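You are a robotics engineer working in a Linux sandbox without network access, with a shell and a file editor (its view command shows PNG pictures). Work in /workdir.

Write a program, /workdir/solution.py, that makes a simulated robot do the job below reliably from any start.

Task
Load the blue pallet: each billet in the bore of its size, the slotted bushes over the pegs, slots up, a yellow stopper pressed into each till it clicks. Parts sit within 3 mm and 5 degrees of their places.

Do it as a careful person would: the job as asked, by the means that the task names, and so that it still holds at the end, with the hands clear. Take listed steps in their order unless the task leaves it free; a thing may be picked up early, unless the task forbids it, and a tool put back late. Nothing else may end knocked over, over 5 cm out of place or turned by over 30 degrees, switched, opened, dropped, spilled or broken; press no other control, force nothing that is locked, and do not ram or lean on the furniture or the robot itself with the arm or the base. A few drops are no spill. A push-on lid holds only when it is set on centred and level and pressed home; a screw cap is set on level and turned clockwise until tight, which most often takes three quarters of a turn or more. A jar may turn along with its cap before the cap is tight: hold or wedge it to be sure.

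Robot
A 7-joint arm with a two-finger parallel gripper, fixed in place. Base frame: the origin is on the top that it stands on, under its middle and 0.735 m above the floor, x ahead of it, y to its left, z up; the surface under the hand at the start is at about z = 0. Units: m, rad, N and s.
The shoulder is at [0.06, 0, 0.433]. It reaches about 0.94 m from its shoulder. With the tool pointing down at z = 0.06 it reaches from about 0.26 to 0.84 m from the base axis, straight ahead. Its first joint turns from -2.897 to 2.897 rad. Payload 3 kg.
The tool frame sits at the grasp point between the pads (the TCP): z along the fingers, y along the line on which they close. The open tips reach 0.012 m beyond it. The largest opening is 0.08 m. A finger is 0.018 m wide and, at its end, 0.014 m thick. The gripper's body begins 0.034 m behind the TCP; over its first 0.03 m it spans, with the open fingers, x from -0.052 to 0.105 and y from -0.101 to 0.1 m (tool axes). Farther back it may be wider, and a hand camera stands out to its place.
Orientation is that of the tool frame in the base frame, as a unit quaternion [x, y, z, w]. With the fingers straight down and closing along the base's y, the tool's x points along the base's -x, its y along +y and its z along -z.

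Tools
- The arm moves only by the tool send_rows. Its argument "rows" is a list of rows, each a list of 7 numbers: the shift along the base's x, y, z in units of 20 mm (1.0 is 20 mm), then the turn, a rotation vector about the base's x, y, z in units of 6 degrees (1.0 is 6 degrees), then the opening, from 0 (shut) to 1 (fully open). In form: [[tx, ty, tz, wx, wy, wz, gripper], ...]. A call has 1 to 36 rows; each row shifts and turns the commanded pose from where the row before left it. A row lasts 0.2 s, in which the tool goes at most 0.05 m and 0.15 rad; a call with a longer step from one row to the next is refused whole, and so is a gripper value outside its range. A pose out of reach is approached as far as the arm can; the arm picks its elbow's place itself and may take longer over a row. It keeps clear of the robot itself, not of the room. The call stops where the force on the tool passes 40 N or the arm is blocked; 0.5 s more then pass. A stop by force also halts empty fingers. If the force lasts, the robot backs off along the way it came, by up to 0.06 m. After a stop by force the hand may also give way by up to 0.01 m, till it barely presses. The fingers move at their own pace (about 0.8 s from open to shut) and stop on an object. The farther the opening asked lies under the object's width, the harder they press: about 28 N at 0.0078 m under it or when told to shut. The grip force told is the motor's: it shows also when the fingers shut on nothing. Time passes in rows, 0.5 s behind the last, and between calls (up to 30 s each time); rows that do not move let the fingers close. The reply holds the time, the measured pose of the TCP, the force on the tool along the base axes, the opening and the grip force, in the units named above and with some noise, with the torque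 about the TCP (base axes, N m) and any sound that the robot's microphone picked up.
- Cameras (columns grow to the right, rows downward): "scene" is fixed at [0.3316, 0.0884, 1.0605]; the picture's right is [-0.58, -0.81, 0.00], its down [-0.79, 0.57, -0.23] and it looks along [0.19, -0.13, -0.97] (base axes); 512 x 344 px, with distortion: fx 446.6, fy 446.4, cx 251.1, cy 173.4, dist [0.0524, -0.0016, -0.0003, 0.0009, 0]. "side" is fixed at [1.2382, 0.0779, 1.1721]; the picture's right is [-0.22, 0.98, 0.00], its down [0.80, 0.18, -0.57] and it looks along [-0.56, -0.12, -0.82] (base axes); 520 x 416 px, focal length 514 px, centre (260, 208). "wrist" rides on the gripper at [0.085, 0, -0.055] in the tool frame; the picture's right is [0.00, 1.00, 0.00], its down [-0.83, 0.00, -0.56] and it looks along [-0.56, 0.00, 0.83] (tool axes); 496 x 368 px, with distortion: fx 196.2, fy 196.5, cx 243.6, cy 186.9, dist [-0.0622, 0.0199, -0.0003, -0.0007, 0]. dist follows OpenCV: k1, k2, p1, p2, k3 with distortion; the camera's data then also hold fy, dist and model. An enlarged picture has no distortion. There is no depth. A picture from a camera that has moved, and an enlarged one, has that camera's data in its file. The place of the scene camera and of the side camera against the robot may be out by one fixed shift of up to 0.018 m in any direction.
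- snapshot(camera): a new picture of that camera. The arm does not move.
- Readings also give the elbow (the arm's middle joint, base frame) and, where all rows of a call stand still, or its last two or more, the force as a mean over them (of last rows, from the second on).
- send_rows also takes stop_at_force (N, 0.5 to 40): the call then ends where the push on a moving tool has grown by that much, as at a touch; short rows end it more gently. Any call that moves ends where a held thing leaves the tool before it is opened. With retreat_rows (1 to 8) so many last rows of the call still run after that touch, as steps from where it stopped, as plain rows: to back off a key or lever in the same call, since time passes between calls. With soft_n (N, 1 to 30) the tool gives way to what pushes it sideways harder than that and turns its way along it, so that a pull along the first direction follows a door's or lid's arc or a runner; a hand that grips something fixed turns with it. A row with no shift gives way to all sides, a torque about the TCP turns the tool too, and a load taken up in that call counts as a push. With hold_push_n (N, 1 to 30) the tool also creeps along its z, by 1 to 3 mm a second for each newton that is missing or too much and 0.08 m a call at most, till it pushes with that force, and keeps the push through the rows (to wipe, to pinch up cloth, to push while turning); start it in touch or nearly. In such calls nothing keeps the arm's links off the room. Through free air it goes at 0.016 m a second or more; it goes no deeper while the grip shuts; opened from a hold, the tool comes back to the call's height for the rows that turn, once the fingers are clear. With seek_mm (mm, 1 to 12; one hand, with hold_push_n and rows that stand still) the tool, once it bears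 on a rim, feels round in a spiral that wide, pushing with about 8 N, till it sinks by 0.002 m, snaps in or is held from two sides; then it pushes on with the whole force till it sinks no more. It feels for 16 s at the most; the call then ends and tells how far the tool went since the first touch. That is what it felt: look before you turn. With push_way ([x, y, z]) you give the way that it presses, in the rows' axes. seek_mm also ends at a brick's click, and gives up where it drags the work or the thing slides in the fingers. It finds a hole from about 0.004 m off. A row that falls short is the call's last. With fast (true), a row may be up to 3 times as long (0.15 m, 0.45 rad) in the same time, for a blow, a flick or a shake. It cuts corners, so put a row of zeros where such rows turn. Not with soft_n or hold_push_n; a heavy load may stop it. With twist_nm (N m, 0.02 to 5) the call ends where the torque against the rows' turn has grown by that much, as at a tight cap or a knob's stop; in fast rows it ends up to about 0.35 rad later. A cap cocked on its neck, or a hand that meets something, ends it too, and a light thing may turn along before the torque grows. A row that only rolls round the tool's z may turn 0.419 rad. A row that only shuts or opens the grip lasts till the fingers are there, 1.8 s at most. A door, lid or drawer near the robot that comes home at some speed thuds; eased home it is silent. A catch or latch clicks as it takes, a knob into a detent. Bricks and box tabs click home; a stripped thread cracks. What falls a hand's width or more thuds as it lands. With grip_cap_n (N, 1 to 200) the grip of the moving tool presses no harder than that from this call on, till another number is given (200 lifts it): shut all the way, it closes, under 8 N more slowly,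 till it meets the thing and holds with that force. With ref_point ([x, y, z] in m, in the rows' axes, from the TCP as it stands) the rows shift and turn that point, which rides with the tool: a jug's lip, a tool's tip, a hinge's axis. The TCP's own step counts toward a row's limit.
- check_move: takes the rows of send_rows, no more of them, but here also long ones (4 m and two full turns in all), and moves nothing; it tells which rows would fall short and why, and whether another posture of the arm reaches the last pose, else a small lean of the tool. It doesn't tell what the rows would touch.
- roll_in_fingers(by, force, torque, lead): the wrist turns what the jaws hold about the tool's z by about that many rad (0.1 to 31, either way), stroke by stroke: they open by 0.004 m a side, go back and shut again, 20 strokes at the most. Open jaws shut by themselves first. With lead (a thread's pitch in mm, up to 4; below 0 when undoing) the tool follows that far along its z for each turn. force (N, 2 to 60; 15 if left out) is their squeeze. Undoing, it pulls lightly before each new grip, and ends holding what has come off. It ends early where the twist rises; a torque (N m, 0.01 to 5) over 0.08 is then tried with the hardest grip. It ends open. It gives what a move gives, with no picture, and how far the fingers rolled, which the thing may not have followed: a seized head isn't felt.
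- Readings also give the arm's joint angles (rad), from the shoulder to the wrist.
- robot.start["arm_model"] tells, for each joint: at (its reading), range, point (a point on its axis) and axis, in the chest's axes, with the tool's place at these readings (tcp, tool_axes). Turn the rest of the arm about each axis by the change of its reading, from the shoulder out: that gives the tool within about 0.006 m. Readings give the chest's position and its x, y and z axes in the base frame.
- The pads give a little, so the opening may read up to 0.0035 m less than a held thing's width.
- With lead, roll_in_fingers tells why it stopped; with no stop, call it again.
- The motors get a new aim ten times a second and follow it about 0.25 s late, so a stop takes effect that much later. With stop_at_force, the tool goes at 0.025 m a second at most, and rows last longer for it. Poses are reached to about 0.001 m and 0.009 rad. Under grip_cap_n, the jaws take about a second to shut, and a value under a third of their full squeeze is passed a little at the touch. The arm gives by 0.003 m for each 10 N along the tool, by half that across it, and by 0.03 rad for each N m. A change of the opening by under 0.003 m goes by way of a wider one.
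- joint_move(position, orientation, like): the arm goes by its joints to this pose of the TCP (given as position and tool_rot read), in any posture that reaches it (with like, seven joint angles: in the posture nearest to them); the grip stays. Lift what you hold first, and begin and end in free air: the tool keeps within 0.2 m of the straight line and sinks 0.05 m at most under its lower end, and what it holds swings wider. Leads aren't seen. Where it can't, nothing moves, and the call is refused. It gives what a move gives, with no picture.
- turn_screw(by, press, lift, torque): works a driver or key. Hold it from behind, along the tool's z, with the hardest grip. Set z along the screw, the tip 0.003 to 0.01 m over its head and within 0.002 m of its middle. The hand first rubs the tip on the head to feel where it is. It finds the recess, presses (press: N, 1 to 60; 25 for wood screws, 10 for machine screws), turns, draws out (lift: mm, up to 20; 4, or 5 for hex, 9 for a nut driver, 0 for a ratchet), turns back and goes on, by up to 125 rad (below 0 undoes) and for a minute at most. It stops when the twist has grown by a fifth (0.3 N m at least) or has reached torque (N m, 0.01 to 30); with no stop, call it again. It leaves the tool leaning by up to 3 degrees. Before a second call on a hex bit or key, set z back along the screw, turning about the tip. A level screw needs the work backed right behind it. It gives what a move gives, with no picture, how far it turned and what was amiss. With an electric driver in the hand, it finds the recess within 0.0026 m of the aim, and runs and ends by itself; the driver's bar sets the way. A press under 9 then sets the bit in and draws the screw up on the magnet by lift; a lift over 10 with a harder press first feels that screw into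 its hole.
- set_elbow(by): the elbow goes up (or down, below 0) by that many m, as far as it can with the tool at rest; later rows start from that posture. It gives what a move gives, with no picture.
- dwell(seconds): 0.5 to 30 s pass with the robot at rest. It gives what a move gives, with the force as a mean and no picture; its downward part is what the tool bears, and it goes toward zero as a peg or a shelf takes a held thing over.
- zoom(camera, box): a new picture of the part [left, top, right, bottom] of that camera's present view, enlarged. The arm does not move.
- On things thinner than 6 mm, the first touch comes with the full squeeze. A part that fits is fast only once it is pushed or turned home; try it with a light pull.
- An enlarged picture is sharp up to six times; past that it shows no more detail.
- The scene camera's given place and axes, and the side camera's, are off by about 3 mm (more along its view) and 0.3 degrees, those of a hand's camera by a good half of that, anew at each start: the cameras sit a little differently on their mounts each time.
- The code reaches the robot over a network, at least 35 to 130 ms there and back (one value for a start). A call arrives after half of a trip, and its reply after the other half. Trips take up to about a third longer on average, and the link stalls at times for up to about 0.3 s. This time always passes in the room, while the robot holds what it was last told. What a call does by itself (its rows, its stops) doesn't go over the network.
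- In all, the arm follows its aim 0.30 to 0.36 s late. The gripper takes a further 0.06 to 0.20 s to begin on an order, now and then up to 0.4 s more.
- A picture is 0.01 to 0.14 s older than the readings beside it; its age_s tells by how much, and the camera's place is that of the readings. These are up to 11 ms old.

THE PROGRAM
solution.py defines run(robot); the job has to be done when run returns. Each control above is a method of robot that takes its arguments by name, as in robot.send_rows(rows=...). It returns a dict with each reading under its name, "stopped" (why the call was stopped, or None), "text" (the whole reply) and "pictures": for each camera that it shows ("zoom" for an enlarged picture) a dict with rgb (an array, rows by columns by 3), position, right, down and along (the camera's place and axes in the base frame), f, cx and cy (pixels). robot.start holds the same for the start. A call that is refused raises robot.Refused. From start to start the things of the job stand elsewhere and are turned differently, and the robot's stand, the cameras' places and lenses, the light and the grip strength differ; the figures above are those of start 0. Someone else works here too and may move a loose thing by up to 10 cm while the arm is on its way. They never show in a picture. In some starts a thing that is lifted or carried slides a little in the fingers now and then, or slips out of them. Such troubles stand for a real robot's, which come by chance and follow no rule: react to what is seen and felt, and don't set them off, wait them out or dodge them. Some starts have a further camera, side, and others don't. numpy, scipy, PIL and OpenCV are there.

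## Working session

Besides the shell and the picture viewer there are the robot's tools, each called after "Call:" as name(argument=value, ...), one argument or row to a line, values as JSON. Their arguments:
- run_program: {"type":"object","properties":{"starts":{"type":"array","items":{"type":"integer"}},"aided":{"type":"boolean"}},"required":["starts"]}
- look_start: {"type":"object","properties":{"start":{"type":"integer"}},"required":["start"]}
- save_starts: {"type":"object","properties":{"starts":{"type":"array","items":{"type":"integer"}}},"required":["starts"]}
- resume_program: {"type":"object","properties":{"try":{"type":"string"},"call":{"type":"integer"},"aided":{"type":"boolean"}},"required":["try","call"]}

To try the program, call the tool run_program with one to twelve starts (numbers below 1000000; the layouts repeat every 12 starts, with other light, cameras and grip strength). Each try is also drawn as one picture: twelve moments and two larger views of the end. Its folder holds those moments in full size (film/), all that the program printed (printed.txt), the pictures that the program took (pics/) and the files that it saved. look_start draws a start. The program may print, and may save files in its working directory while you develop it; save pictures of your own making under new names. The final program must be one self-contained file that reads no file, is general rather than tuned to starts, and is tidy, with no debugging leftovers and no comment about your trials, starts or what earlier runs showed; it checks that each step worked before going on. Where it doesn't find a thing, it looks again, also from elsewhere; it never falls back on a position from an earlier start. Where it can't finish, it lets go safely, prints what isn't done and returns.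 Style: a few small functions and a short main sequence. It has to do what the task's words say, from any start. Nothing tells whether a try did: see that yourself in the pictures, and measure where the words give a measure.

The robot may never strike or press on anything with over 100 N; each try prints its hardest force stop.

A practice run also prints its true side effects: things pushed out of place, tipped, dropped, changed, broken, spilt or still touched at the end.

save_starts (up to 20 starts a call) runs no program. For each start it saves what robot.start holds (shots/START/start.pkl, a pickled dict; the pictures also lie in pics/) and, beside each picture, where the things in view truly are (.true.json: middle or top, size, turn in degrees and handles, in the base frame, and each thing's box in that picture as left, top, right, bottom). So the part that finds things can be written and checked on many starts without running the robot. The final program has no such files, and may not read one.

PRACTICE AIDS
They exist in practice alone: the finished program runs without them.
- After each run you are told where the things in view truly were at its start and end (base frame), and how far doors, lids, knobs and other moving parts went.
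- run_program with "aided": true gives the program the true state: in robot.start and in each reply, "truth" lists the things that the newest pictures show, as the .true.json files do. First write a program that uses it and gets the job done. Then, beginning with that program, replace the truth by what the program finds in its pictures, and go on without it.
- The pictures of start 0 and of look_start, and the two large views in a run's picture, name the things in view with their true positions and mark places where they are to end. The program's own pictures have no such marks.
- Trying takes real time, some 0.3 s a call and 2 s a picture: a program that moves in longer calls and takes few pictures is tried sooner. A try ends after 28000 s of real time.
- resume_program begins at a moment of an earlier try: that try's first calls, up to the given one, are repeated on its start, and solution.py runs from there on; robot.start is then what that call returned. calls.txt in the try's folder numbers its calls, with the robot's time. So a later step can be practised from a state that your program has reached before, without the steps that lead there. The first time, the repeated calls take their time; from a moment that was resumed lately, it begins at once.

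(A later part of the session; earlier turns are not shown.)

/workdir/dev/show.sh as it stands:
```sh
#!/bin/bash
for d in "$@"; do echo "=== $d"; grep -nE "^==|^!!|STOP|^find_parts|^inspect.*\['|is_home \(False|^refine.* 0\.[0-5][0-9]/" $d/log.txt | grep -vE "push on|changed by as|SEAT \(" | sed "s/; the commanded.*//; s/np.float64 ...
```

View /workdir/dev/a.png

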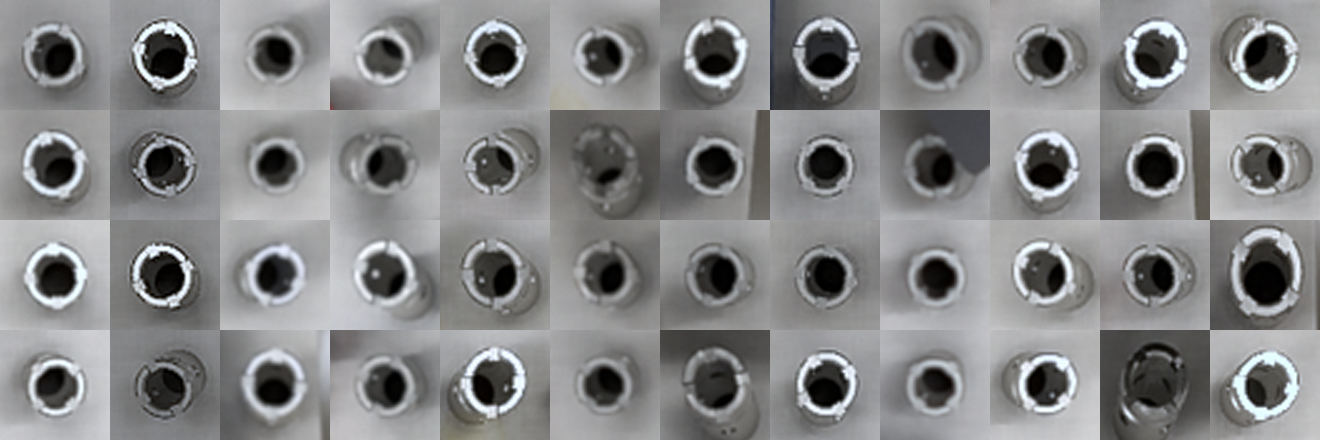

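Call:
run_program(
  starts=[100,101,102,103,104,105,106,107,108,109,110,111],
)

```text
start 100: the program ran to its end; ended at 620 s after 339 calls; force stops 0; side effects: none; picture: runs/021_start100/film.png
truly, at the start (base frame, m): thirty five millimetre billet middle [0.907, -0.024, 0.025], turned -174.0 degrees; thirty millimetre billet middle [0.767, -0.194, 0.025], turned -174.0 degrees; twenty five millimetre billet middle [0.717, -0.125, 0.025], turned -92.0 degrees; twenty millimetre billet middle [0.618, 0.074, 0.025], turned -155.0 degrees; slotted bush middle [0.262, -0.12, 0.025], turned 5.0 degrees; slotted bush middle [0.343, -0.208, 0.025], turned -92.0 degrees; slotted bush middle [0.529, -0.196, 0.025], turned 179.0 degrees; slotted bush middle [0.523, -0.251, 0.025], turned 178.0 degrees; bush stopper middle [0.592, -0.184, 0.013], turned 37.0 degrees; bush stopper middle [0.748, 0.023, 0.013], turned 21.0 degrees; bush stopper middle [0.353, -0.076, 0.013], turned -98.0 degrees; bush stopper middle [0.248, -0.023, 0.013], turned -24.0 degrees; parts pallet middle [0.54, -0.025, 0.026], turned -180.0 degrees
truly, at the end (base frame, m): thirty five millimetre billet middle [0.633, 0.005, 0.033], turned 54.0 degrees; thirty millimetre billet middle [0.571, 0.006, 0.033], turned 180.0 degrees; twenty five millimetre billet middle [0.509, 0.005, 0.033], turned -95.0 degrees; twenty millimetre billet middle [0.447, 0.006, 0.033], turned -162.0 degrees; slotted bush middle [0.633, -0.057, 0.053], turned 1.0 degrees; slotted bush middle [0.447, -0.058, 0.053], turned -95.0 degrees; slotted bush middle [0.509, -0.057, 0.053], turned 178.0 degrees; slotted bush middle [0.571, -0.057, 0.053], turned -145.0 degrees; bush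 stopper middle [0.447, -0.058, 0.082], turned 33.0 degrees; bush stopper middle [0.509, -0.057, 0.082], turned 29.0 degrees; bush stopper middle [0.571, -0.057, 0.082], turned -102.0 degrees; bush stopper middle [0.633, -0.057, 0.082], turned 7.0 degrees; parts pallet middle [0.54, -0.025, 0.026], turned -180.0 degrees; bore plug middle [0.435, -0.265, 0.018], turned 90.0 degrees; bore plug middle [0.4, -0.245, 0.018], turned 90.0 degrees; pulse button middle [0.492, -0.355, 0.075], slid to -0.0 (shut 0.0, open 0.004)
truly, parts that move: pulse button slides from 0 (shut) to 4 (open) mm: -0 at the start, -0 to -0 on the way, -0 at the end; comparator head slides from 0 (shut) to 42 (open) mm: 0.3 at the start, 0.3 to 0.3 on the way, 0.3 at the end; demagnetiser power switch turns from 0 (shut) to 60 (open) degrees: 0 at the start, 0 to 0 on the way, 0 at the end; vice jaw slides from 0 (shut) to 36 (open) mm: 0 at the start, 0 to 0 on the way, 0 at the end; vice crank turns from 0 (shut) to 3240 (open) degrees: 0 at the start, 0 to 0 on the way, 0 at the end
Looking again: the part has slipped out of the fingers
Looking again: the part has slipped out of the fingers
Looking again: the part has slipped out of the fingers
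The pallet is loaded.

start 101: the program ran to its end; ended at 522 s after 281 calls; force stops 0; side effects: none; picture: runs/021_start101/film.png
truly, at the start (base frame, m): thirty five millimetre billet middle [0.759, -0.123, 0.025], turned -150.0 degrees; thirty millimetre billet middle [0.648, -0.131, 0.025], turned 3.0 degrees; twenty five millimetre billet middle [0.754, 0.02, 0.025], turned -45.0 degrees; twenty millimetre billet middle [0.712, -0.029, 0.025], turned 36.0 degrees; slotted bush middle [0.454, -0.214, 0.025], turned -85.0 degrees; slotted bush middle [0.194, 0.055, 0.025], turned 169.0 degrees; slotted bush middle [0.267, 0.039, 0.025], turned -96.0 degrees; slotted bush middle [0.331, -0.165, 0.025], turned 136.0 degrees; bush stopper middle [0.409, -0.151, 0.013], turned -112.0 degrees; bush stopper middle [0.767, -0.027, 0.013], turned 0.0 degrees; bush stopper middle [0.252, -0.269, 0.013], turned -77.0 degrees; bush stopper middle [0.301, -0.097, 0.013], turned 72.0 degrees; comparator head middle [0.25, -0.463, 0.187], slid to 0.0003 (shut 0.0, open 0.042); pulse button middle [0.442, -0.355, 0.075], slid to -0.0 (shut 0.0, open 0.004); demagnetiser power switch middle [0.442, -0.43, 0.081], turned to 0.0 degrees (shut 0.0, open 60.0); bore plug middle [0.35, -0.245, 0.018], turned 90.0 degrees
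truly, at the end (base frame, m): thirty five millimetre billet middle [0.583, 0.005, 0.033], turned -170.0 degrees; thirty millimetre billet middle [0.521, 0.006, 0.033], turned 1.0 degrees; twenty five millimetre billet middle [0.459, 0.005, 0.033], turned -46.0 degrees; twenty millimetre billet middle [0.397, 0.005, 0.033], turned 39.0 degrees; slotted bush middle [0.397, -0.058, 0.053], turned -82.0 degrees; slotted bush middle [0.583, -0.058, 0.053], turned -155.0 degrees; slotted bush middle [0.521, -0.057, 0.053], turned -99.0 degrees; slotted bush middle [0.459, -0.058, 0.053], turned 129.0 degrees; bush stopper middle [0.459, -0.058, 0.082], turned -112.0 degrees; bush stopper middle [0.397, -0.058, 0.082], turned 7.0 degrees; bush stopper middle [0.521, -0.057, 0.082], turned -75.0 degrees; bush stopper middle [0.583, -0.058, 0.082], turned 74.0 degrees; parts pallet middle [0.49, -0.025, 0.026], turned -180.0 degrees; bore plug middle [0.385, -0.265, 0.018], turned 90.0 degrees; bore plug middle [0.35, -0.245, 0.018], turned 90.0 degrees; pulse button middle [0.442, -0.355, 0.075], slid to -0.0 (shut 0.0, open 0.004)
truly, parts that move: comparator head slides from 0 (shut) to 42 (open) mm: 0.3 at the start, 0.3 to 0.3 on the way, 0.3 at the end; pulse button slides from 0 (shut) to 4 (open) mm: -0 at the start, -0 to -0 on the way, -0 at the end; demagnetiser power switch turns from 0 (shut) to 60 (open) degrees: 0 at the start, 0 to 0 on the way, 0 at the end; vice jaw slides from 0 (shut) to 36 (open) mm: 0 at the start, 0 to 0 on the way, 0 at the end; vice crank turns from 0 (shut) to 3240 (open) degrees: 0 at the start, 0 to 0 on the way, 0 at the end; comparator power button slides from 0 (shut) to 4 (open) mm: -0 at the start, -0 to -0 on the way,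 -0 at the end
Looking again: the part has slipped out of the fingers
Looking again: the part has slipped out of the fingers
The pallet is loaded.

start 102: the program ran to its end; ended at 1090 s after 699 calls; force stops 0; side effects: none; picture: runs/021_start102/film.png
truly, at the start (base frame, m): thirty five millimetre billet middle [0.679, -0.015, 0.025], turned 13.0 degrees; thirty millimetre billet middle [0.684, -0.205, 0.025], turned -81.0 degrees; twenty five millimetre billet middle [0.551, 0.134, 0.025], turned 33.0 degrees; twenty millimetre billet middle [0.472, -0.176, 0.025], turned -91.0 degrees; slotted bush middle [0.215, 0.108, 0.025], turned 113.0 degrees; slotted bush middle [0.468, 0.129, 0.025], turned 122.0 degrees; slotted bush middle [0.447, -0.127, 0.025], turned 73.0 degrees; slotted bush middle [0.186, 0.051, 0.025], turned -166.0 degrees; bush stopper middle [0.534, -0.124, 0.013], turned -178.0 degrees; bush stopper middle [0.629, 0.049, 0.013], turned -161.0 degrees; bush stopper middle [0.537, -0.077, 0.013], turned -50.0 degrees; bush stopper middle [0.214, -0.093, 0.013], turned -107.0 degrees; parts pallet middle [0.44, 0.025, 0.026], turned -180.0 degrees
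truly, at the end (base frame, m): thirty five millimetre billet middle [0.526, 0.062, 0.043], turned -18.0 degrees; thirty millimetre billet middle [0.471, 0.055, 0.033], turned -70.0 degrees; twenty five millimetre billet middle [0.409, 0.055, 0.033], turned 27.0 degrees; twenty millimetre billet middle [0.347, 0.056, 0.033], turned -27.0 degrees; slotted bush middle [0.471, -0.007, 0.053], turned 107.0 degrees; slotted bush middle [0.409, -0.008, 0.053], turned 103.0 degrees; slotted bush middle [0.347, -0.008, 0.053], turned 74.0 degrees; slotted bush middle [0.533, -0.008, 0.053], turned -174.0 degrees; bush stopper middle [0.409, -0.008, 0.082], turned -180.0 degrees; bush stopper middle [0.347, -0.008, 0.082], turned -168.0 degrees; bush stopper middle [0.471, -0.007, 0.082], turned -41.0 degrees; bush stopper middle [0.533, -0.008, 0.082], turned -62.0 degrees; parts pallet middle [0.44, 0.025, 0.026], turned -180.0 degrees; bore plug middle [0.335, -0.215, 0.018], turned 90.0 degrees; bore plug middle [0.3, -0.195, 0.018], turned 90.0 degrees; pulse button middle [0.392, -0.305, 0.075], slid to -0.0 (shut 0.0, open 0.004)
truly, parts that move: pulse button slides from 0 (shut) to 4 (open) mm: -0 at the start, -0 to -0 on the way, -0 at the end; comparator head slides from 0 (shut) to 42 (open) mm: 0.3 at the start, 0.3 to 0.3 on the way, 0.3 at the end; demagnetiser power switch turns from 0 (shut) to 60 (open) degrees: 0 at the start, 0 to 0 on the way, 0 at the end; vice jaw slides from 0 (shut) to 36 (open) mm: 0 at the start, 0 to 0 on the way, 0 at the end; vice crank turns from 0 (shut) to 3240 (open) degrees: 0 at the start, 0 to 0 on the way, 0 at the end
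Looking again: the part has slipped out of the fingers
Not loaded: 35 mm billet

start 103: the program ran to its end; ended at 394 s after 184 calls; force stops 0; side effects: none; picture: runs/021_start103/film.png
truly, at the start (base frame, m): thirty five millimetre billet middle [0.718, -0.027, 0.025], turned 55.0 degrees; thirty millimetre billet middle [0.387, -0.095, 0.025], turned 64.0 degrees; twenty five millimetre billet middle [0.712, -0.089, 0.025], turned 70.0 degrees; twenty millimetre billet middle [0.769, -0.09, 0.025], turned -152.0 degrees; slotted bush middle [0.501, 0.118, 0.025], turned -90.0 degrees; slotted bush middle [0.325, -0.089, 0.025], turned 50.0 degrees; slotted bush middle [0.598, -0.099, 0.025], turned 173.0 degrees; slotted bush middle [0.254, -0.079, 0.025], turned 122.0 degrees; bush stopper middle [0.683, 0.035, 0.013], turned -108.0 degrees; bush stopper middle [0.567, -0.168, 0.013], turned 14.0 degrees; bush stopper middle [0.522, -0.097, 0.013], turned -162.0 degrees; bush stopper middle [0.28, 0.079, 0.013], turned -65.0 degrees; pulse button middle [0.442, -0.305, 0.075], slid to -0.0 (shut 0.0, open 0.004); bore plug middle [0.385, -0.215, 0.018], turned 90.0 degrees; comparator head middle [0.25, -0.413, 0.187], slid to 0.0003 (shut 0.0, open 0.042); bore plug middle [0.35, -0.195, 0.018], turned 90.0 degrees
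truly, at the end (base frame, m): thirty five millimetre billet middle [0.583, 0.055, 0.033], turned 64.0 degrees; thirty millimetre billet middle [0.521, 0.055, 0.033], turned 57.0 degrees; twenty five millimetre billet middle [0.459, 0.055, 0.033], turned 70.0 degrees; twenty millimetre billet middle [0.397, 0.055, 0.033], turned -151.0 degrees; slotted bush middle [0.459, -0.008, 0.053], turned -46.0 degrees; slotted bush middle [0.521, -0.008, 0.053], turned 52.0 degrees; slotted bush middle [0.397, -0.008, 0.053], turned 168.0 degrees; slotted bush middle [0.583, -0.007, 0.053], turned 84.0 degrees; bush stopper middle [0.459, -0.008, 0.082], turned -112.0 degrees; bush stopper middle [0.397, -0.008, 0.082], turned 15.0 degrees; bush stopper middle [0.521, -0.008, 0.082], turned -166.0 degrees; bush stopper middle [0.583, -0.007, 0.082], turned -70.0 degrees; parts pallet middle [0.49, 0.025, 0.026], turned -180.0 degrees; bore plug middle [0.385, -0.215, 0.018], turned 90.0 degrees; bore plug middle [0.35, -0.195, 0.018], turned 90.0 degrees; pulse button middle [0.442, -0.305, 0.075], slid to -0.0 (shut 0.0, open 0.004)
truly, parts that move: pulse button slides from 0 (shut) to 4 (open) mm: -0 at the start, -0 to -0 on the way, -0 at the end; comparator head slides from 0 (shut) to 42 (open) mm: 0.3 at the start, 0.3 to 0.3 on the way, 0.3 at the end; demagnetiser power switch turns from 0 (shut) to 60 (open) degrees: 0 at the start, 0 to 0 on the way, 0 at the end; vice jaw slides from 0 (shut) to 36 (open) mm: 0 at the start, 0 to 0 on the way, 0 at the end; vice crank turns from 0 (shut) to 3240 (open) degrees: 0 at the start, 0 to 0 on the way, 0 at the end
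The pallet is loaded.

start 104: the program ran to its end; ended at 404 s after 185 calls; force stops 0; side effects: none; picture: runs/021_start104/film.png
truly, at the start (base frame, m): thirty five millimetre billet middle [0.68, 0.386, 0.025], turned 9.0 degrees; thirty millimetre billet middle [0.499, 0.509, 0.025], turned 9.0 degrees; twenty five millimetre billet middle [0.482, 0.219, 0.025], turned 33.0 degrees; twenty millimetre billet middle [0.412, 0.599, 0.025], turned 63.0 degrees; slotted bush middle [0.426, 0.529, 0.025], turned 85.0 degrees; slotted bush middle [0.162, 0.198, 0.025], turned -116.0 degrees; slotted bush middle [0.308, 0.149, 0.025], turned 101.0 degrees; slotted bush middle [0.167, 0.278, 0.025], turned -168.0 degrees; bush stopper middle [0.442, 0.279, 0.013], turned 22.0 degrees; bush stopper middle [0.508, 0.63, 0.013], turned -32.0 degrees; bush stopper middle [0.362, 0.244, 0.013], turned 143.0 degrees; bush stopper middle [0.249, 0.167, 0.013], turned -65.0 degrees; pulse button middle [0.528, 0.097, 0.075], slid to -0.0 (shut 0.0, open 0.004); comparator head middle [0.469, -0.115, 0.187], slid to 0.0003 (shut 0.0, open 0.042); demagnetiser power switch middle [0.581, 0.044, 0.081], turned to 0.0 degrees (shut 0.0, open 60.0); bore plug middle [0.424, 0.12, 0.018], turned 135.0 degrees
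truly, at the end (base frame, m): thirty five millimetre billet middle [0.374, 0.451, 0.033], turned -28.0 degrees; thirty millimetre billet middle [0.329, 0.407, 0.033], turned 16.0 degrees; twenty five millimetre billet middle [0.286, 0.363, 0.033], turned 34.0 degrees; twenty millimetre billet middle [0.242, 0.319, 0.033], turned 64.0 degrees; slotted bush middle [0.286, 0.275, 0.053], turned 80.0 degrees; slotted bush middle [0.418, 0.406, 0.053], turned -115.0 degrees; slotted bush middle [0.331, 0.319, 0.053], turned 105.0 degrees; slotted bush middle [0.374, 0.363, 0.053], turned -173.0 degrees; bush stopper middle [0.286, 0.275, 0.082], turned 21.0 degrees; bush stopper middle [0.374, 0.363, 0.082], turned -37.0 degrees; bush stopper middle [0.331, 0.319, 0.082], turned 138.0 degrees; bush stopper middle [0.418, 0.406, 0.082], turned -58.0 degrees; parts pallet middle [0.329, 0.364, 0.026], turned -135.0 degrees; bore plug middle [0.424, 0.12, 0.018], turned 135.0 degrees; bore plug middle [0.385, 0.11, 0.018], turned 135.0 degrees; pulse button middle [0.528, 0.097, 0.075], slid to -0.0 (shut 0.0, open 0.004)
truly, parts that move: pulse button slides from 0 (shut) to 4 (open) mm: -0 at the start, -0 to -0 on the way, -0 at the end; comparator head slides from 0 (shut) to 42 (open) mm: 0.3 at the start, 0.3 to 0.3 on the way, 0.3 at the end; demagnetiser power switch turns from 0 (shut) to 60 (open) degrees: 0 at the start, 0 to 0 on the way, 0 at the end; vice jaw slides from 0 (shut) to 36 (open) mm: 0 at the start, 0 to 0 on the way, 0 at the end; vice crank turns from 0 (shut) to 3240 (open) degrees: 0 at the start, 0 to 0 on the way, 0 at the end
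The pallet is loaded.

start 105: the program ran to its end; ended at 482 s after 250 calls; force stops 0; side effects: none; picture: runs/021_start105/film.png
truly, at the start (base frame, m): thirty five millimetre billet middle [0.706, -0.114, 0.025], turned 99.0 degrees; thirty millimetre billet middle [0.516, -0.229, 0.025], turned 19.0 degrees; twenty five millimetre billet middle [0.793, 0.028, 0.025], turned -106.0 degrees; twenty millimetre billet middle [0.622, -0.139, 0.025], turned -126.0 degrees; slotted bush middle [0.436, -0.185, 0.025], turned -111.0 degrees; slotted bush middle [0.369, -0.113, 0.025], turned -111.0 degrees; slotted bush middle [0.258, -0.199, 0.025], turned -121.0 degrees; slotted bush middle [0.317, -0.031, 0.025], turned -42.0 degrees; bush stopper middle [0.875, -0.001, 0.013], turned -112.0 degrees; bush stopper middle [0.474, -0.133, 0.013], turned 180.0 degrees; bush stopper middle [0.338, 0.07, 0.013], turned -148.0 degrees; bush stopper middle [0.369, -0.173, 0.013], turned -80.0 degrees; comparator head middle [0.3, -0.463, 0.187], slid to 0.0003 (shut 0.0, open 0.042); comparator power button middle [0.194, -0.442, 0.055], slid to -0.0 (shut 0.0, open 0.004); comparator zero button middle [0.138, -0.442, 0.055], slid to -0.0 (shut 0.0, open 0.004); setting master middle [0.16, -0.26, 0.03], turned 90.0 degrees
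truly, at the end (base frame, m): thirty five millimetre billet middle [0.633, 0.005, 0.033], turned 79.0 degrees; thirty millimetre billet middle [0.571, 0.005, 0.033], turned 47.0 degrees; twenty five millimetre billet middle [0.509, 0.005, 0.033], turned -107.0 degrees; twenty millimetre billet middle [0.447, 0.005, 0.033], turned -125.0 degrees; slotted bush middle [0.509, -0.058, 0.053], turned -108.0 degrees; slotted bush middle [0.447, -0.058, 0.053], turned -115.0 degrees; slotted bush middle [0.633, -0.058, 0.053], turned -127.0 degrees; slotted bush middle [0.571, -0.058, 0.053], turned -42.0 degrees; bush stopper middle [0.633, -0.058, 0.082], turned -118.0 degrees; bush stopper middle [0.571, -0.058, 0.082], turned 176.0 degrees; bush stopper middle [0.509, -0.058, 0.082], turned -155.0 degrees; bush stopper middle [0.447, -0.058, 0.082], turned -75.0 degrees; parts pallet middle [0.54, -0.025, 0.026], turned -180.0 degrees; bore plug middle [0.435, -0.265, 0.018], turned 90.0 degrees; bore plug middle [0.4, -0.245, 0.018], turned 90.0 degrees; pulse button middle [0.492, -0.355, 0.075], slid to -0.0 (shut 0.0, open 0.004)
truly, parts that move: comparator head slides from 0 (shut) to 42 (open) mm: 0.3 at the start, 0.3 to 0.3 on the way, 0.3 at the end; comparator power button slides from 0 (shut) to 4 (open) mm: -0 at the start, -0 to -0 on the way, -0 at the end; comparator zero button slides from 0 (shut) to 4 (open) mm: -0 at the start, -0 to -0 on the way, -0 at the end; demagnetiser power switch turns from 0 (shut) to 60 (open) degrees: 0 at the start, 0 to 0 on the way, 0 at the end; pulse button slides from 0 (shut) to 4 (open) mm: -0 at the start, -0 to -0 on the way, -0 at the end; vice jaw slides from 0 (shut) to 36 (open) mm: 0 at the start, 0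 to 0 on the way, 0 at the end; vice crank turns from 0 (shut) to 3240 (open) degrees: 0 at the start, 0 to 0 on the way, 0 at the end
Looking again: the 30 mm billet is no longer where it was
The pallet is loaded.

start 106: the program ran to its end; ended at 729 s after 408 calls; force stops 1, the hardest at 40 N; side effects: none; picture: runs/021_start106/film.png
truly, at the start (base frame, m): thirty five millimetre billet middle [0.664, -0.106, 0.025], turned -152.0 degrees; thirty millimetre billet middle [0.689, -0.174, 0.025], turned -81.0 degrees; twenty five millimetre billet middle [0.429, -0.187, 0.025], turned 148.0 degrees; twenty millimetre billet middle [0.683, 0.014, 0.025], turned -167.0 degrees; slotted bush middle [0.224, -0.057, 0.025], turned 152.0 degrees; slotted bush middle [0.436, 0.08, 0.025], turned 129.0 degrees; slotted bush middle [0.295, -0.185, 0.025], turned 177.0 degrees; slotted bush middle [0.161, -0.062, 0.025], turned -59.0 degrees; bush stopper middle [0.553, -0.145, 0.013], turned -2.0 degrees; bush stopper middle [0.293, -0.133, 0.013], turned 80.0 degrees; bush stopper middle [0.229, 0.021, 0.013], turned 104.0 degrees; bush stopper middle [0.499, -0.163, 0.013], turned 55.0 degrees; parts pallet middle [0.44, -0.025, 0.026], turned -180.0 degrees
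truly, at the end (base frame, m): thirty five millimetre billet middle [0.533, 0.005, 0.033], turned -172.0 degrees; thirty millimetre billet middle [0.471, 0.005, 0.033], turned -80.0 degrees; twenty five millimetre billet middle [0.409, 0.005, 0.033], turned 161.0 degrees; twenty millimetre billet middle [0.347, 0.005, 0.033], turned -167.0 degrees; slotted bush middle [0.471, -0.058, 0.053], turned 132.0 degrees; slotted bush middle [0.409, -0.057, 0.053], turned 139.0 degrees; slotted bush middle [0.347, -0.058, 0.053], turned 174.0 degrees; slotted bush middle [0.533, -0.057, 0.053], turned 10.0 degrees; bush stopper middle [0.347, -0.058, 0.082], turned 3.0 degrees; bush stopper middle [0.409, -0.057, 0.082], turned 97.0 degrees; bush stopper middle [0.533, -0.057, 0.082], turned 112.0 degrees; bush stopper middle [0.471, -0.058, 0.082], turned 41.0 degrees; parts pallet middle [0.44, -0.025, 0.026], turned -180.0 degrees; bore plug middle [0.335, -0.265, 0.018], turned 90.0 degrees; bore plug middle [0.3, -0.245, 0.018], turned 90.0 degrees; pulse button middle [0.392, -0.355, 0.075], slid to -0.0 (shut 0.0, open 0.004)
truly, parts that move: pulse button slides from 0 (shut) to 4 (open) mm: -0 at the start, -0 to -0 on the way, -0 at the end; comparator head slides from 0 (shut) to 42 (open) mm: 0.3 at the start, 0.3 to 0.3 on the way, 0.3 at the end; demagnetiser power switch turns from 0 (shut) to 60 (open) degrees: 0 at the start, 0 to 0 on the way, 0 at the end; vice jaw slides from 0 (shut) to 36 (open) mm: 0 at the start, 0 to 0 on the way, 0 at the end; vice crank turns from 0 (shut) to 3240 (open) degrees: 0 at the start, 0 to 0 on the way, 0 at the end
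Looking again: the part doesn't go down
Looking again: the fingers missed the stopper
Looking again: the fingers missed the stopper
Looking again: the fingers missed the stopper
The pallet is loaded.

start 107: the program ran to its end; ended at 373 s after 185 calls; force stops 0; side effects: none; picture: runs/021_start107/film.png
truly, at the start (base frame, m): thirty five millimetre billet middle [0.798, -0.08, 0.025], turned -173.0 degrees; thirty millimetre billet middle [0.747, 0.029, 0.025], turned 105.0 degrees; twenty five millimetre billet middle [0.596, -0.25, 0.025], turned 119.0 degrees; twenty millimetre billet middle [0.506, 0.071, 0.025], turned 0.0 degrees; slotted bush middle [0.719, -0.057, 0.025], turned 105.0 degrees; slotted bush middle [0.295, -0.209, 0.025], turned 37.0 degrees; slotted bush middle [0.641, 0.076, 0.025], turned -39.0 degrees; slotted bush middle [0.25, -0.029, 0.025], turned 170.0 degrees; bush stopper middle [0.646, -0.141, 0.013], turned -111.0 degrees; bush stopper middle [0.741, -0.122, 0.013], turned 117.0 degrees; bush stopper middle [0.526, -0.195, 0.013], turned 37.0 degrees; bush stopper middle [0.336, -0.023, 0.013], turned 75.0 degrees; parts pallet middle [0.54, -0.025, 0.026], turned -180.0 degrees
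truly, at the end (base frame, m): thirty five millimetre billet middle [0.633, 0.005, 0.033], turned -166.0 degrees; thirty millimetre billet middle [0.571, 0.005, 0.033], turned 103.0 degrees; twenty five millimetre billet middle [0.509, 0.005, 0.033], turned 115.0 degrees; twenty millimetre billet middle [0.447, 0.005, 0.033], turned -23.0 degrees; slotted bush middle [0.447, -0.058, 0.053], turned 101.0 degrees; slotted bush middle [0.509, -0.058, 0.053], turned 40.0 degrees; slotted bush middle [0.571, -0.058, 0.053], turned -23.0 degrees; slotted bush middle [0.633, -0.058, 0.053], turned 172.0 degrees; bush stopper middle [0.571, -0.058, 0.082], turned -103.0 degrees; bush stopper middle [0.509, -0.058, 0.082], turned 119.0 degrees; bush stopper middle [0.447, -0.058, 0.082], turned 36.0 degrees; bush stopper middle [0.633, -0.058, 0.082], turned 73.0 degrees; parts pallet middle [0.54, -0.025, 0.026], turned -180.0 degrees; bore plug middle [0.435, -0.265, 0.018], turned 90.0 degrees; bore plug middle [0.4, -0.245, 0.018], turned 90.0 degrees; pulse button middle [0.492, -0.355, 0.075], slid to -0.0 (shut 0.0, open 0.004)
truly, parts that move: pulse button slides from 0 (shut) to 4 (open) mm: -0 at the start, -0 to -0 on the way, -0 at the end; demagnetiser power switch turns from 0 (shut) to 60 (open) degrees: 0 at the start, 0 to 0 on the way, 0 at the end; comparator head slides from 0 (shut) to 42 (open) mm: 0.3 at the start, 0.3 to 0.3 on the way, 0.3 at the end; vice jaw slides from 0 (shut) to 36 (open) mm: 0 at the start, 0 to 0 on the way, 0 at the end
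The pallet is loaded.

start 108: the program ran to its end; ended at 886 s after 523 calls; force stops 0; side effects: none; picture: runs/021_start108/film.png
truly, at the start (base frame, m): thirty five millimetre billet middle [0.63, -0.197, 0.025], turned 127.0 degrees; thirty millimetre billet middle [0.598, 0.077, 0.025], turned -43.0 degrees; twenty five millimetre billet middle [0.913, -0.073, 0.025], turned -50.0 degrees; twenty millimetre billet middle [0.73, -0.043, 0.025], turned -62.0 degrees; slotted bush middle [0.409, -0.162, 0.025], turned -119.0 degrees; slotted bush middle [0.257, 0.05, 0.025], turned -164.0 degrees; slotted bush middle [0.278, -0.125, 0.025], turned 91.0 degrees; slotted bush middle [0.337, -0.078, 0.025], turned 131.0 degrees; bush stopper middle [0.81, -0.099, 0.013], turned -14.0 degrees; bush stopper middle [0.75, 0.06, 0.013], turned -43.0 degrees; bush stopper middle [0.317, -0.242, 0.013], turned 34.0 degrees; bush stopper middle [0.19, -0.13, 0.013], turned -112.0 degrees; parts pallet middle [0.54, -0.025, 0.026], turned -180.0 degrees; bore plug middle [0.4, -0.245, 0.018], turned 90.0 degrees; bore plug middle [0.435, -0.265, 0.018], turned 90.0 degrees; pulse button middle [0.492, -0.355, 0.075], slid to -0.0 (shut 0.0, open 0.004)
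truly, at the end (base frame, m): thirty five millimetre billet middle [0.633, 0.005, 0.033], turned 112.0 degrees; thirty millimetre billet middle [0.571, 0.005, 0.033], turned -36.0 degrees; twenty five millimetre billet middle [0.509, 0.005, 0.033], turned -163.0 degrees; twenty millimetre billet middle [0.447, 0.005, 0.033], turned -57.0 degrees; slotted bush middle [0.447, -0.058, 0.053], turned -118.0 degrees; slotted bush middle [0.633, -0.058, 0.053], turned -155.0 degrees; slotted bush middle [0.571, -0.058, 0.053], turned 85.0 degrees; slotted bush middle [0.509, -0.058, 0.053], turned 124.0 degrees; bush stopper middle [0.571, -0.058, 0.082], turned -13.0 degrees; bush stopper middle [0.447, -0.058, 0.082], turned -45.0 degrees; bush stopper middle [0.509, -0.058, 0.082], turned 39.0 degrees; bush stopper middle [0.633, -0.058, 0.082], turned 4.0 degrees; parts pallet middle [0.54, -0.025, 0.026], turned -180.0 degrees; bore plug middle [0.435, -0.265, 0.018], turned 90.0 degrees; bore plug middle [0.4, -0.245, 0.018], turned 90.0 degrees; pulse button middle [0.492, -0.355, 0.075], slid to -0.0 (shut 0.0, open 0.004)
truly, parts that move: pulse button slides from 0 (shut) to 4 (open) mm: -0 at the start, -0 to -0 on the way, -0 at the end; comparator head slides from 0 (shut) to 42 (open) mm: 0.3 at the start, 0.3 to 0.3 on the way, 0.3 at the end; demagnetiser power switch turns from 0 (shut) to 60 (open) degrees: 0 at the start, 0 to 0 on the way, 0 at the end; vice jaw slides from 0 (shut) to 36 (open) mm: 0 at the start, 0 to 0 on the way, 0 at the end; vice crank turns from 0 (shut) to 3240 (open) degrees: 0 at the start, 0 to 0 on the way, 0 at the end; comparator power button slides from 0 (shut) to 4 (open) mm: -0 at the start, -0 to -0 on the way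, -0 at the end; parts scale tare button slides from 0 (shut) to 2 (open) mm: -0 at the start, -0 to -0 on the way, -0 at the end
Looking again: the 25 mm billet is no longer where it was
Looking again: the part has slipped out of the fingers
Looking again: the part has slipped out of the fingers
Looking again: the 25 mm billet is no longer where it was
Looking again: the 35 mm billet is no longer where it was
Looking again: the part has slipped out of the fingers
The pallet is loaded.

start 109: the program ran to its end; ended at 706 s after 372 calls; force stops 0; side effects: none; picture: runs/021_start109/film.png
truly, at the start (base frame, m): thirty five millimetre billet middle [0.491, -0.519, 0.025], turned -32.0 degrees; thirty millimetre billet middle [0.374, -0.737, 0.025], turned -169.0 degrees; twenty five millimetre billet middle [0.221, -0.406, 0.025], turned 78.0 degrees; twenty millimetre billet middle [0.319, -0.539, 0.025], turned -78.0 degrees; slotted bush middle [0.165, -0.337, 0.025], turned 22.0 degrees; slotted bush middle [0.184, -0.248, 0.025], turned -129.0 degrees; slotted bush middle [0.074, -0.258, 0.025], turned -121.0 degrees; slotted bush middle [0.262, -0.221, 0.025], turned 154.0 degrees; bush stopper middle [0.464, -0.604, 0.013], turned 96.0 degrees; bush stopper middle [0.419, -0.657, 0.013], turned 70.0 degrees; bush stopper middle [0.262, -0.587, 0.013], turned -90.0 degrees; bush stopper middle [0.336, -0.231, 0.013], turned -145.0 degrees; parts pallet middle [0.364, -0.4, 0.026], turned 135.0 degrees
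truly, at the end (base frame, m): thirty five millimetre billet middle [0.451, -0.444, 0.033], turned -31.0 degrees; thirty millimetre billet middle [0.407, -0.4, 0.033], turned -172.0 degrees; twenty five millimetre billet middle [0.364, -0.356, 0.033], turned 82.0 degrees; twenty millimetre billet middle [0.319, -0.313, 0.033], turned -78.0 degrees; slotted bush middle [0.275, -0.357, 0.053], turned 21.0 degrees; slotted bush middle [0.362, -0.445, 0.053], turned -137.0 degrees; slotted bush middle [0.407, -0.488, 0.053], turned -119.0 degrees; slotted bush middle [0.319, -0.401, 0.053], turned 159.0 degrees; bush stopper middle [0.275, -0.357, 0.082], turned 94.0 degrees; bush stopper middle [0.319, -0.401, 0.082], turned 74.0 degrees; bush stopper middle [0.362, -0.445, 0.082], turned -90.0 degrees; bush stopper middle [0.407, -0.488, 0.082], turned -144.0 degrees; parts pallet middle [0.364, -0.4, 0.026], turned 135.0 degrees; bore plug middle [0.12, -0.495, 0.018], turned 45.0 degrees; bore plug middle [0.11, -0.456, 0.018], turned 45.0 degrees; pulse button middle [0.097, -0.599, 0.075], slid to -0.0 (shut 0.0, open 0.004)
truly, parts that move: pulse button slides from 0 (shut) to 4 (open) mm: -0 at the start, -0 to -0 on the way, -0 at the end; comparator head slides from 0 (shut) to 42 (open) mm: 0.3 at the start, 0.3 to 0.3 on the way, 0.3 at the end; comparator power button slides from 0 (shut) to 4 (open) mm: -0 at the start, -0 to -0 on the way, -0 at the end; demagnetiser power switch turns from 0 (shut) to 60 (open) degrees: 0 at the start, 0 to 0 on the way, 0 at the end; vice jaw slides from 0 (shut) to 36 (open) mm: 0 at the start, 0 to 0 on the way, 0 at the end
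Looking again: the part has slipped out of the fingers
The pallet is loaded.

start 110: the program ran to its end; ended at 670 s after 362 calls; force stops 0; side effects: none; picture: runs/021_start110/film.png
truly, at the start (base frame, m): thirty five millimetre billet middle [0.908, 0.039, 0.025], turned -1.0 degrees; thirty millimetre billet middle [0.803, -0.108, 0.025], turned -6.0 degrees; twenty five millimetre billet middle [0.728, -0.026, 0.025], turned 103.0 degrees; twenty millimetre billet middle [0.709, -0.081, 0.025], turned -167.0 degrees; slotted bush middle [0.464, -0.16, 0.025], turned 78.0 degrees; slotted bush middle [0.322, -0.287, 0.025], turned 53.0 degrees; slotted bush middle [0.298, -0.043, 0.025], turned 157.0 degrees; slotted bush middle [0.533, 0.076, 0.025], turned 81.0 degrees; bush stopper middle [0.713, 0.059, 0.013], turned -95.0 degrees; bush stopper middle [0.525, -0.144, 0.013], turned 40.0 degrees; bush stopper middle [0.376, -0.125, 0.013], turned -118.0 degrees; bush stopper middle [0.564, -0.237, 0.013], turned -13.0 degrees; parts pallet middle [0.54, -0.025, 0.026], turned -180.0 degrees
truly, at the end (base frame, m): thirty five millimetre billet middle [0.925, 0.04, 0.025], turned -2.0 degrees; thirty millimetre billet middle [0.571, 0.005, 0.033], turned -13.0 degrees; twenty five millimetre billet middle [0.509, 0.005, 0.033], turned 136.0 degrees; twenty millimetre billet middle [0.447, 0.005, 0.033], turned -174.0 degrees; slotted bush middle [0.447, -0.058, 0.053], turned 76.0 degrees; slotted bush middle [0.633, -0.059, 0.053], turned 51.0 degrees; slotted bush middle [0.571, -0.058, 0.053], turned 161.0 degrees; slotted bush middle [0.509, -0.058, 0.053], turned 65.0 degrees; bush stopper middle [0.447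, -0.058, 0.082], turned -94.0 degrees; bush stopper middle [0.633, -0.059, 0.082], turned 37.0 degrees; bush stopper middle [0.509, -0.058, 0.082], turned -119.0 degrees; bush stopper middle [0.571, -0.058, 0.082], turned -8.0 degrees; parts pallet middle [0.54, -0.025, 0.026], turned 180.0 degrees; bore plug middle [0.435, -0.265, 0.018], turned 90.0 degrees; bore plug middle [0.4, -0.245, 0.018], turned 90.0 degrees; pulse button middle [0.492, -0.355, 0.075], slid to -0.0 (shut 0.0, open 0.004)
truly, parts that move: pulse button slides from 0 (shut) to 4 (open) mm: -0 at the start, -0 to -0 on the way, -0 at the end; comparator head slides from 0 (shut) to 42 (open) mm: 0.3 at the start, 0.3 to 0.3 on the way, 0.3 at the end; demagnetiser power switch turns from 0 (shut) to 60 (open) degrees: 0 at the start, 0 to 0 on the way, 0 at the end; vice jaw slides from 0 (shut) to 36 (open) mm: 0 at the start, 0 to 0 on the way, 0 at the end; vice crank turns from 0 (shut) to 3240 (open) degrees: 0 at the start, 0 to 0 on the way, 0 at the end
Looking again: the part doesn't go down
Looking again: the slotted bush is no longer where it was
Not loaded: 35 mm billet

start 111: the program ran to its end; ended at 465 s after 211 calls; force stops 0; side effects: none; picture: runs/021_start111/film.png
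truly, at the start (base frame, m): thirty five millimetre billet middle [0.665, 0.271, 0.025], turned -38.0 degrees; thirty millimetre billet middle [0.57, 0.332, 0.025], turned -131.0 degrees; twenty five millimetre billet middle [0.613, 0.393, 0.025], turned -21.0 degrees; twenty millimetre billet middle [0.545, 0.215, 0.025], turned -40.0 degrees; slotted bush middle [0.392, 0.114, 0.025], turned 29.0 degrees; slotted bush middle [0.243, 0.187, 0.025], turned 74.0 degrees; slotted bush middle [0.267, 0.241, 0.025], turned -152.0 degrees; slotted bush middle [0.435, 0.161, 0.025], turned 112.0 degrees; bush stopper middle [0.519, 0.294, 0.013], turned 135.0 degrees; bush stopper middle [0.613, 0.607, 0.013], turned 49.0 degrees; bush stopper middle [0.162, 0.217, 0.013], turned -70.0 degrees; bush stopper middle [0.469, 0.221, 0.013], turned -121.0 degrees; pulse button middle [0.599, 0.097, 0.075], slid to -0.0 (shut 0.0, open 0.004); bore plug middle [0.495, 0.12, 0.018], turned 135.0 degrees; bore plug middle [0.456, 0.11, 0.018], turned 135.0 degrees; parts pallet middle [0.4, 0.364, 0.026], turned -135.0 degrees
truly, at the end (base frame, m): thirty five millimetre billet middle [0.444, 0.45, 0.033], turned 2.0 degrees; thirty millimetre billet middle [0.4, 0.406, 0.033], turned -129.0 degrees; twenty five millimetre billet middle [0.357, 0.362, 0.033], turned -21.0 degrees; twenty millimetre billet middle [0.313, 0.318, 0.033], turned -42.0 degrees; slotted bush middle [0.357, 0.274, 0.053], turned 22.0 degrees; slotted bush middle [0.488, 0.406, 0.053], turned 71.0 degrees; slotted bush middle [0.445, 0.362, 0.053], turned -158.0 degrees; slotted bush middle [0.402, 0.318, 0.053], turned 118.0 degrees; bush stopper middle [0.402, 0.318, 0.082], turned 131.0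 degrees; bush stopper middle [0.445, 0.362, 0.082], turned 44.0 degrees; bush stopper middle [0.488, 0.406, 0.082], turned 28.0 degrees; bush stopper middle [0.357, 0.274, 0.082], turned -122.0 degrees; parts pallet middle [0.4, 0.363, 0.026], turned -135.0 degrees; bore plug middle [0.495, 0.12, 0.018], turned 135.0 degrees; bore plug middle [0.456, 0.11, 0.018], turned 135.0 degrees; pulse button middle [0.599, 0.097, 0.075], slid to -0.0 (shut 0.0, open 0.004)
truly, parts that move: pulse button slides from 0 (shut) to 4 (open) mm: -0 at the start, -0 to -0 on the way, -0 at the end; demagnetiser power switch turns from 0 (shut) to 60 (open) degrees: 0 at the start, 0 to 0 on the way, 0 at the end; comparator head slides from 0 (shut) to 42 (open) mm: 0.3 at the start, 0.3 to 0.3 on the way, 0.3 at the end; vice jaw slides from 0 (shut) to 36 (open) mm: 0 at the start, 0 to 0 on the way, 0 at the end; vice crank turns from 0 (shut) to 3240 (open) degrees: 0 at the start, 0 to 0 on the way, 0 at the end
The pallet is loaded.
```

```bash
cd /workdir; W=220 dev/show.sh runs/021_start102 | head -20; grep -n -m1 -B14 "^!!" runs/021_start102/log.txt | cut -c1-260; grep -nE "^suspects|^best_parts" runs/021_start102/log.txt | sed 's/np.float64//g' | cut -c1-300 | head -4
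```

```text
=== runs/021_start102
46:find_parts  ...20[0.472, -0.177, -0.0] st[0.213, -0.093, -0.0] MISSING, []) (7.8s)
123: #83 t165 send 5 {} [0.5325, 0.0561, 0.1117] w 0.0 F [0.7, 0.4, 0.9] J [0.4, 0.5, -0.2, 2.4, 0.6, 0.3, 0.6] STOP stopped in row 5: the held thing left the tool
124:!! the part has slipped out of the fingers
235:find_parts ...st[0.533, -0.124, -0.0] st[0.213, -0.093, -0.0] MISSING, [35 mm billet]) (14.1s)
330:find_parts ...st[0.533, -0.124, 0.0] st[0.214, -0.093, 0.0] MISSING, [35 mm billet]) (16.1s)
332:== NO PLAN 35 mm billet (0.0s)
397:== slotted bush cost 4.87 [0.1866 0.0514 0.0001 0.124 0. ] grip [ 0. 0. 40.6] [ 0. 50.] [ 0.4341 -0.1329 -0.0002 -0.0795 0. ] STAGE (1.4s)
498:== stopper cost 4.55 [ 0.2137 -0.0925 0.0001 -0.5418 0. ] grip [ 0. 0. 28.5] [ 0. 36.] [ 0.6501 -0.1009 -0.0004 0.3543 0. ] STAGE (1.8s)
662:find_parts ...] 662:find_parts ([ MISSING, [35 mm billet]) (11.2s)
759:find_parts ...] 759:find_parts ([ MISSING, [35 mm billet]) (12.9s)
761:== NO PLAN 35 mm billet (0.0s)
887:find_parts ...] 887:find_parts ([ MISSING, [35 mm billet]) (10.3s)
980:find_parts ...] 980:find_parts ([ MISSING, [35 mm billet]) (11.8s)
982:== NO PLAN 35 mm billet (0.0s)
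1003:!! Not loaded: 35 mm billet
110-next_plan 
111-== 35 mm billet cost 0.58 [ 0.6794 -0.0147 -0.0002 -0.0238  0.    ] grip [ 0.  0. 38.] [0. 0.] [ 0.5333  0.0554  0.0077 -0.9308  0.    ] SEAT (0.7s)
112-best_route ('z', [160, 160, 160, 160, 160, 160, 160, 97], 'strain 0.63') (0.5s)
113-  #77 t151 send 12 {} [0.68, -0.0148, 0.0974] w 0.0512 F [-0.1, 0.1, -0.2] J [0.1, 0.8, -0.2, 1.9, 0.2, 0.5, -0.1]  
114-  #78 zoom [158, 115, 335, 246]
115-refine 35 [ 0.6 -0.  -0.   0.  -0. ] 0.88/61  
116-  #79 t155 send 7 {'soft_n': 20, 'stop_at_force': 6} [0.6796, -0.0149, 0.0377] w 0.0512 F [-0.4, 0.3, -0.1] J [0.1, 0.9, -0.1, 1.8, 0.2, 0.4, -0.2]  
117-  #80 t157 send 1 {} [0.6796, -0.0149, 0.0377] w 0.0342 F [0.0, -1.0, -0.4] J [0.1, 0.9, -0.1, 1.8, 0.2, 0.4, -0.2]  
118-best_route ('z', [57, 57, 57, 57, 74, 90, 90, 90, 90, 90, 90, 90], 'strain 0.70') (0.7s)
119-  #81 t162 send 21 {} [0.5339, 0.054, 0.0904] w 0.0343 F [-0.2, -0.1, -3.8] J [0.4, 0.6, -0.2, 2.4, 0.6, 0.2, 0.6]  
120-  #82 zoom [129, 117, 364, 292]
121-held_part ('grip [-1.8 -0.3 58.4] [0.  6.2]', 'was', 'grip [ 0.  0. 38.] [0. 0.]', 0.7, '') (0.4s)
122-best_route ('z', [112, 112, 111], 'strain 0.70') (0.5s)
123-  #83 t165 send 5 {} [0.5325, 0.0561, 0.1117] w 0.0 F [0.7, 0.4, 0.9] J [0.4, 0.5, -0.2, 2.4, 0.6, 0.3, 0.6]  STOP stopped in row 5: the held thing left the tool; the commanded pose is now the measured one
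124:!! Looking again: the part has slipped out of the fingers
162:suspects [[0.505, 0.025, 0.028], [0.546, 0.131, -0.0], [0.532, 0.056, 0.028], [0.526, 0.079, 0.028], [0.375, 0.025, 0.028], [0.438, -0.321, -0.0], [0.49, -0.321, -0.0], [0.678, -0.217, -0.0], [0.778, -0.225, -0.0]] (0.0s)
169:best_parts [('35[0.544, 0.04, 0.045, 2.278, 1.571]', 0.46, 13), ('35[0.512, 0.078, 0.045, 5.42, 1.571]', 0.46, 13), ('35[0.471, 0.054, 0.028, -0.0, -0.0]', 0.0, 0)] (0.0s)
177:best_parts [('35[0.477, 0.13, -0.0, 0.0, -0.0]', 0.0, 0), ('35[0.347, -0.008, 0.028, 0.0, 0.0]', 0.0, 0), ('35[0.409, -0.008, 0.028, 0.0, 0.0]', 0.0, 0)] (0.0s)
185:best_parts [('35[0.515, 0.074, 0.045, 5.461, 1.571]', 0.41, 2), ('35[0.57, 0.074, 0.045, 3.138, 1.571]', 0.41, 1), ('35[0.549, 0.037, 0.045, 2.32, 1.571]', 0.41, 1)] (0.0s)
```

```bash
cd /workdir; W=220 dev/show.sh runs/021_start110 | head -20; grep -n -m1 -B26 "^!!" runs/021_start110/log.txt | cut -c1-260
```

```text
=== runs/021_start110
46:find_parts  ...st[0.565, -0.237, -0.0] 20[0.709, -0.08, -0.0] MISSING, []) (7.0s)
140:!! the part doesnt go down
187:inspect (array([ 0.9061, 0.033 , -0.0003]), [35[0.925, 0.04, -0.0]]) (0.9s)
188:find_parts ...sl[0.299, -0.048, -0.0] 35[0.925, 0.04, -0.0] MISSING, []) (6.7s)
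190:== NO PLAN 35 mm billet (0.3s)
240:refine sl [ 2.4 1. -0. 0. 0. ] 0.43/6 
241:!! the slotted bush is no longer where it was
287:inspect (array([ 0.2981, -0.031 , -0.0003]), [sl[0.299, -0.043, -0.0]]) (1.0s)
288:find_parts ...st[0.713, 0.059, -0.0] sl[0.299, -0.043, -0.0] MISSING, []) (6.5s)
290:== NO PLAN 35 mm billet (0.3s)
472:find_parts ...] 472:find_parts ([35[0.926, 0.04, -0.0] MISSING, []) (3.7s)
474:== NO PLAN 35 mm billet (0.3s)
529:find_parts ...] 529:find_parts ([35[0.926, 0.041, -0.0] MISSING, []) (3.9s)
531:== NO PLAN 35 mm billet (0.3s)
552:!! Not loaded: 35 mm billet
114-  #78 t148 send 2 {} [0.8736, 0.0367, 0.0883] w 0.0508 F [0.1, -0.5, -1.1] J [-0.1, 1.2, 0.1, 1.2, -0.6, 0.1, -2.7]  
115-  #79 zoom [154, 129, 330, 260]
116-refine 35 [-0.1  0.1 -0.   0.   0. ] 0.99/31  
117-  #80 t151 send 7 {'soft_n': 20, 'stop_at_force': 6} [0.9084, 0.0394, 0.0402] w 0.0508 F [0.6, 0.0, 0.5] J [-0.1, 1.6, 0.3, 0.7, -0.6, 0.3, -2.9]  
118-  #81 t152 send 1 {} [0.9084, 0.0393, 0.0402] w 0.0348 F [-0.2, -0.1, 0.6] J [-0.1, 1.6, 0.3, 0.7, -0.6, 0.3, -2.9]  
119-best_route ('z', [80, 80, 80, 80, 80, 60, 60, 60, 60, 60, 60, 60, 93, 93, 93, 93, 93, 93, 93], 'strain 0.90') (1.4s)
120-  #82 t162 send 35 {} [0.6336, 0.0049, 0.094] w 0.0347 F [-0.7, -0.8, -4.1] J [0.7, 1.0, -0.6, 1.6, 0.2, 1.1, -0.8]  
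121-  #83 zoom [126, 156, 361, 330]
122-held_part ('grip [-1.9  0.5 45.4] [ 0.  47.3]', 'was', 'grip [ 0.  0. 41.] [ 0. 36.]', 0.93, '') (0.4s)
123-best_route ('z', [99, 99, 97], 'strain 0.67') (0.5s)
124-  #84 t164 send 6 {} [0.6306, 0.0035, 0.0973] w 0.0347 F [-0.5, 0.3, -3.4] J [0.7, 1.1, -0.6, 1.5, 0.1, 1.4, -0.7]  
125-  #85 zoom [125, 173, 360, 347]
126-held_part ('grip [-2.8  0.3 48.4] [ 0.  48.7]', 'was', 'grip [-1.9  0.5 45.4] [ 0.  47.3]', 0.93, '') (0.4s)
127-track_pallet (True, array([ 0.5398, -0.025 , -0.0006,  0.    , -0.    ]), 0.88) (0.0s)
128-  #86 t167 send 5 {'soft_n': 20, 'stop_at_force': 6} [0.6307, 0.0033, 0.0794] w 0.0347 F [0.5, 0.2, -3.7] J [0.6, 1.2, -0.6, 1.4, 0.1, 1.4, -0.7]  
129-  #87 t168 send 12 {'soft_n': 5, 'stop_at_force': 7} [0.631, 0.0034, 0.0675] w 0.0348 F [-0.6, 0.4, -3.1] J [0.6, 1.2, -0.6, 1.4, 0.1, 1.4, -0.7]  STOP stopped in row 7: the force on the tool changed by as much as was asked; the commanded pose now lies on 
130-  #88 t186 send 5 {'hold_push_n': 10, 'seek_mm': 4, 'push_way': [0, 0, -1]} [0.6278, 0.0003, 0.0683] w 0.0347 F [4.5, 0.5, 5.8] J [0.6, 1.2, -0.6, 1.4, 0.1, 1.3, -0.7]  
131-best_route ('z', [100, 100, 100, 100, 100, 100, 68, 68, 68, 68, 68, 68, 68, 87, 87, 87, 87, 87, 87, 68], 'strain 0.95') (1.5s)
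132-  #89 t195 send 36 {} [0.9071, 0.0387, 0.0644] w 0.0347 F [-0.2, 0.5, -4.8] J [-0.1, 1.6, 0.2, 0.7, -1.1, -0.0, -2.3]  
133-  #90 zoom [124, 170, 360, 344]
134-held_part ('grip [-2.8  0.4 48.4] [ 0.  48.6]', 'was', 'grip [-2.8  0.3 48.4] [ 0.  48.7]', 0.94, '') (0.4s)
135-  #91 t197 send 4 {'soft_n': 20, 'stop_at_force': 6} [0.9113, 0.0388, 0.0527] w 0.0347 F [-0.7, 0.2, -4.0] J [-0.1, 1.7, 0.3, 0.6, -1.0, 0.0, -2.5]  
136-  #92 t199 send 6 {'soft_n': 5, 'stop_at_force': 7} [0.9125, 0.0393, 0.0433] w 0.0347 F [0.3, -0.5, -1.3] J [-0.1, 1.7, 0.3, 0.6, -0.8, 0.0, -2.7]  STOP stopped in row 6: the force on the tool changed by as much as was asked; the commanded pose now lies on
137-lower ('rise -4.7', False) (0.0s)
138-  #93 t200 send 1 {} [0.9125, 0.0393, 0.0433] w 0.0437 F [0.2, 0.5, 1.0] J [-0.1, 1.7, 0.3, 0.6, -0.8, 0.0, -2.7]  
139-  #94 t202 send 6 {} [0.8675, 0.0364, 0.0831] w 0.0437 F [0.2, -0.3, 0.0] J [0.2, 1.4, -0.5, 1.1, -1.0, -0.3, -1.7]  
140:!! Looking again: the part doesn't go down
```

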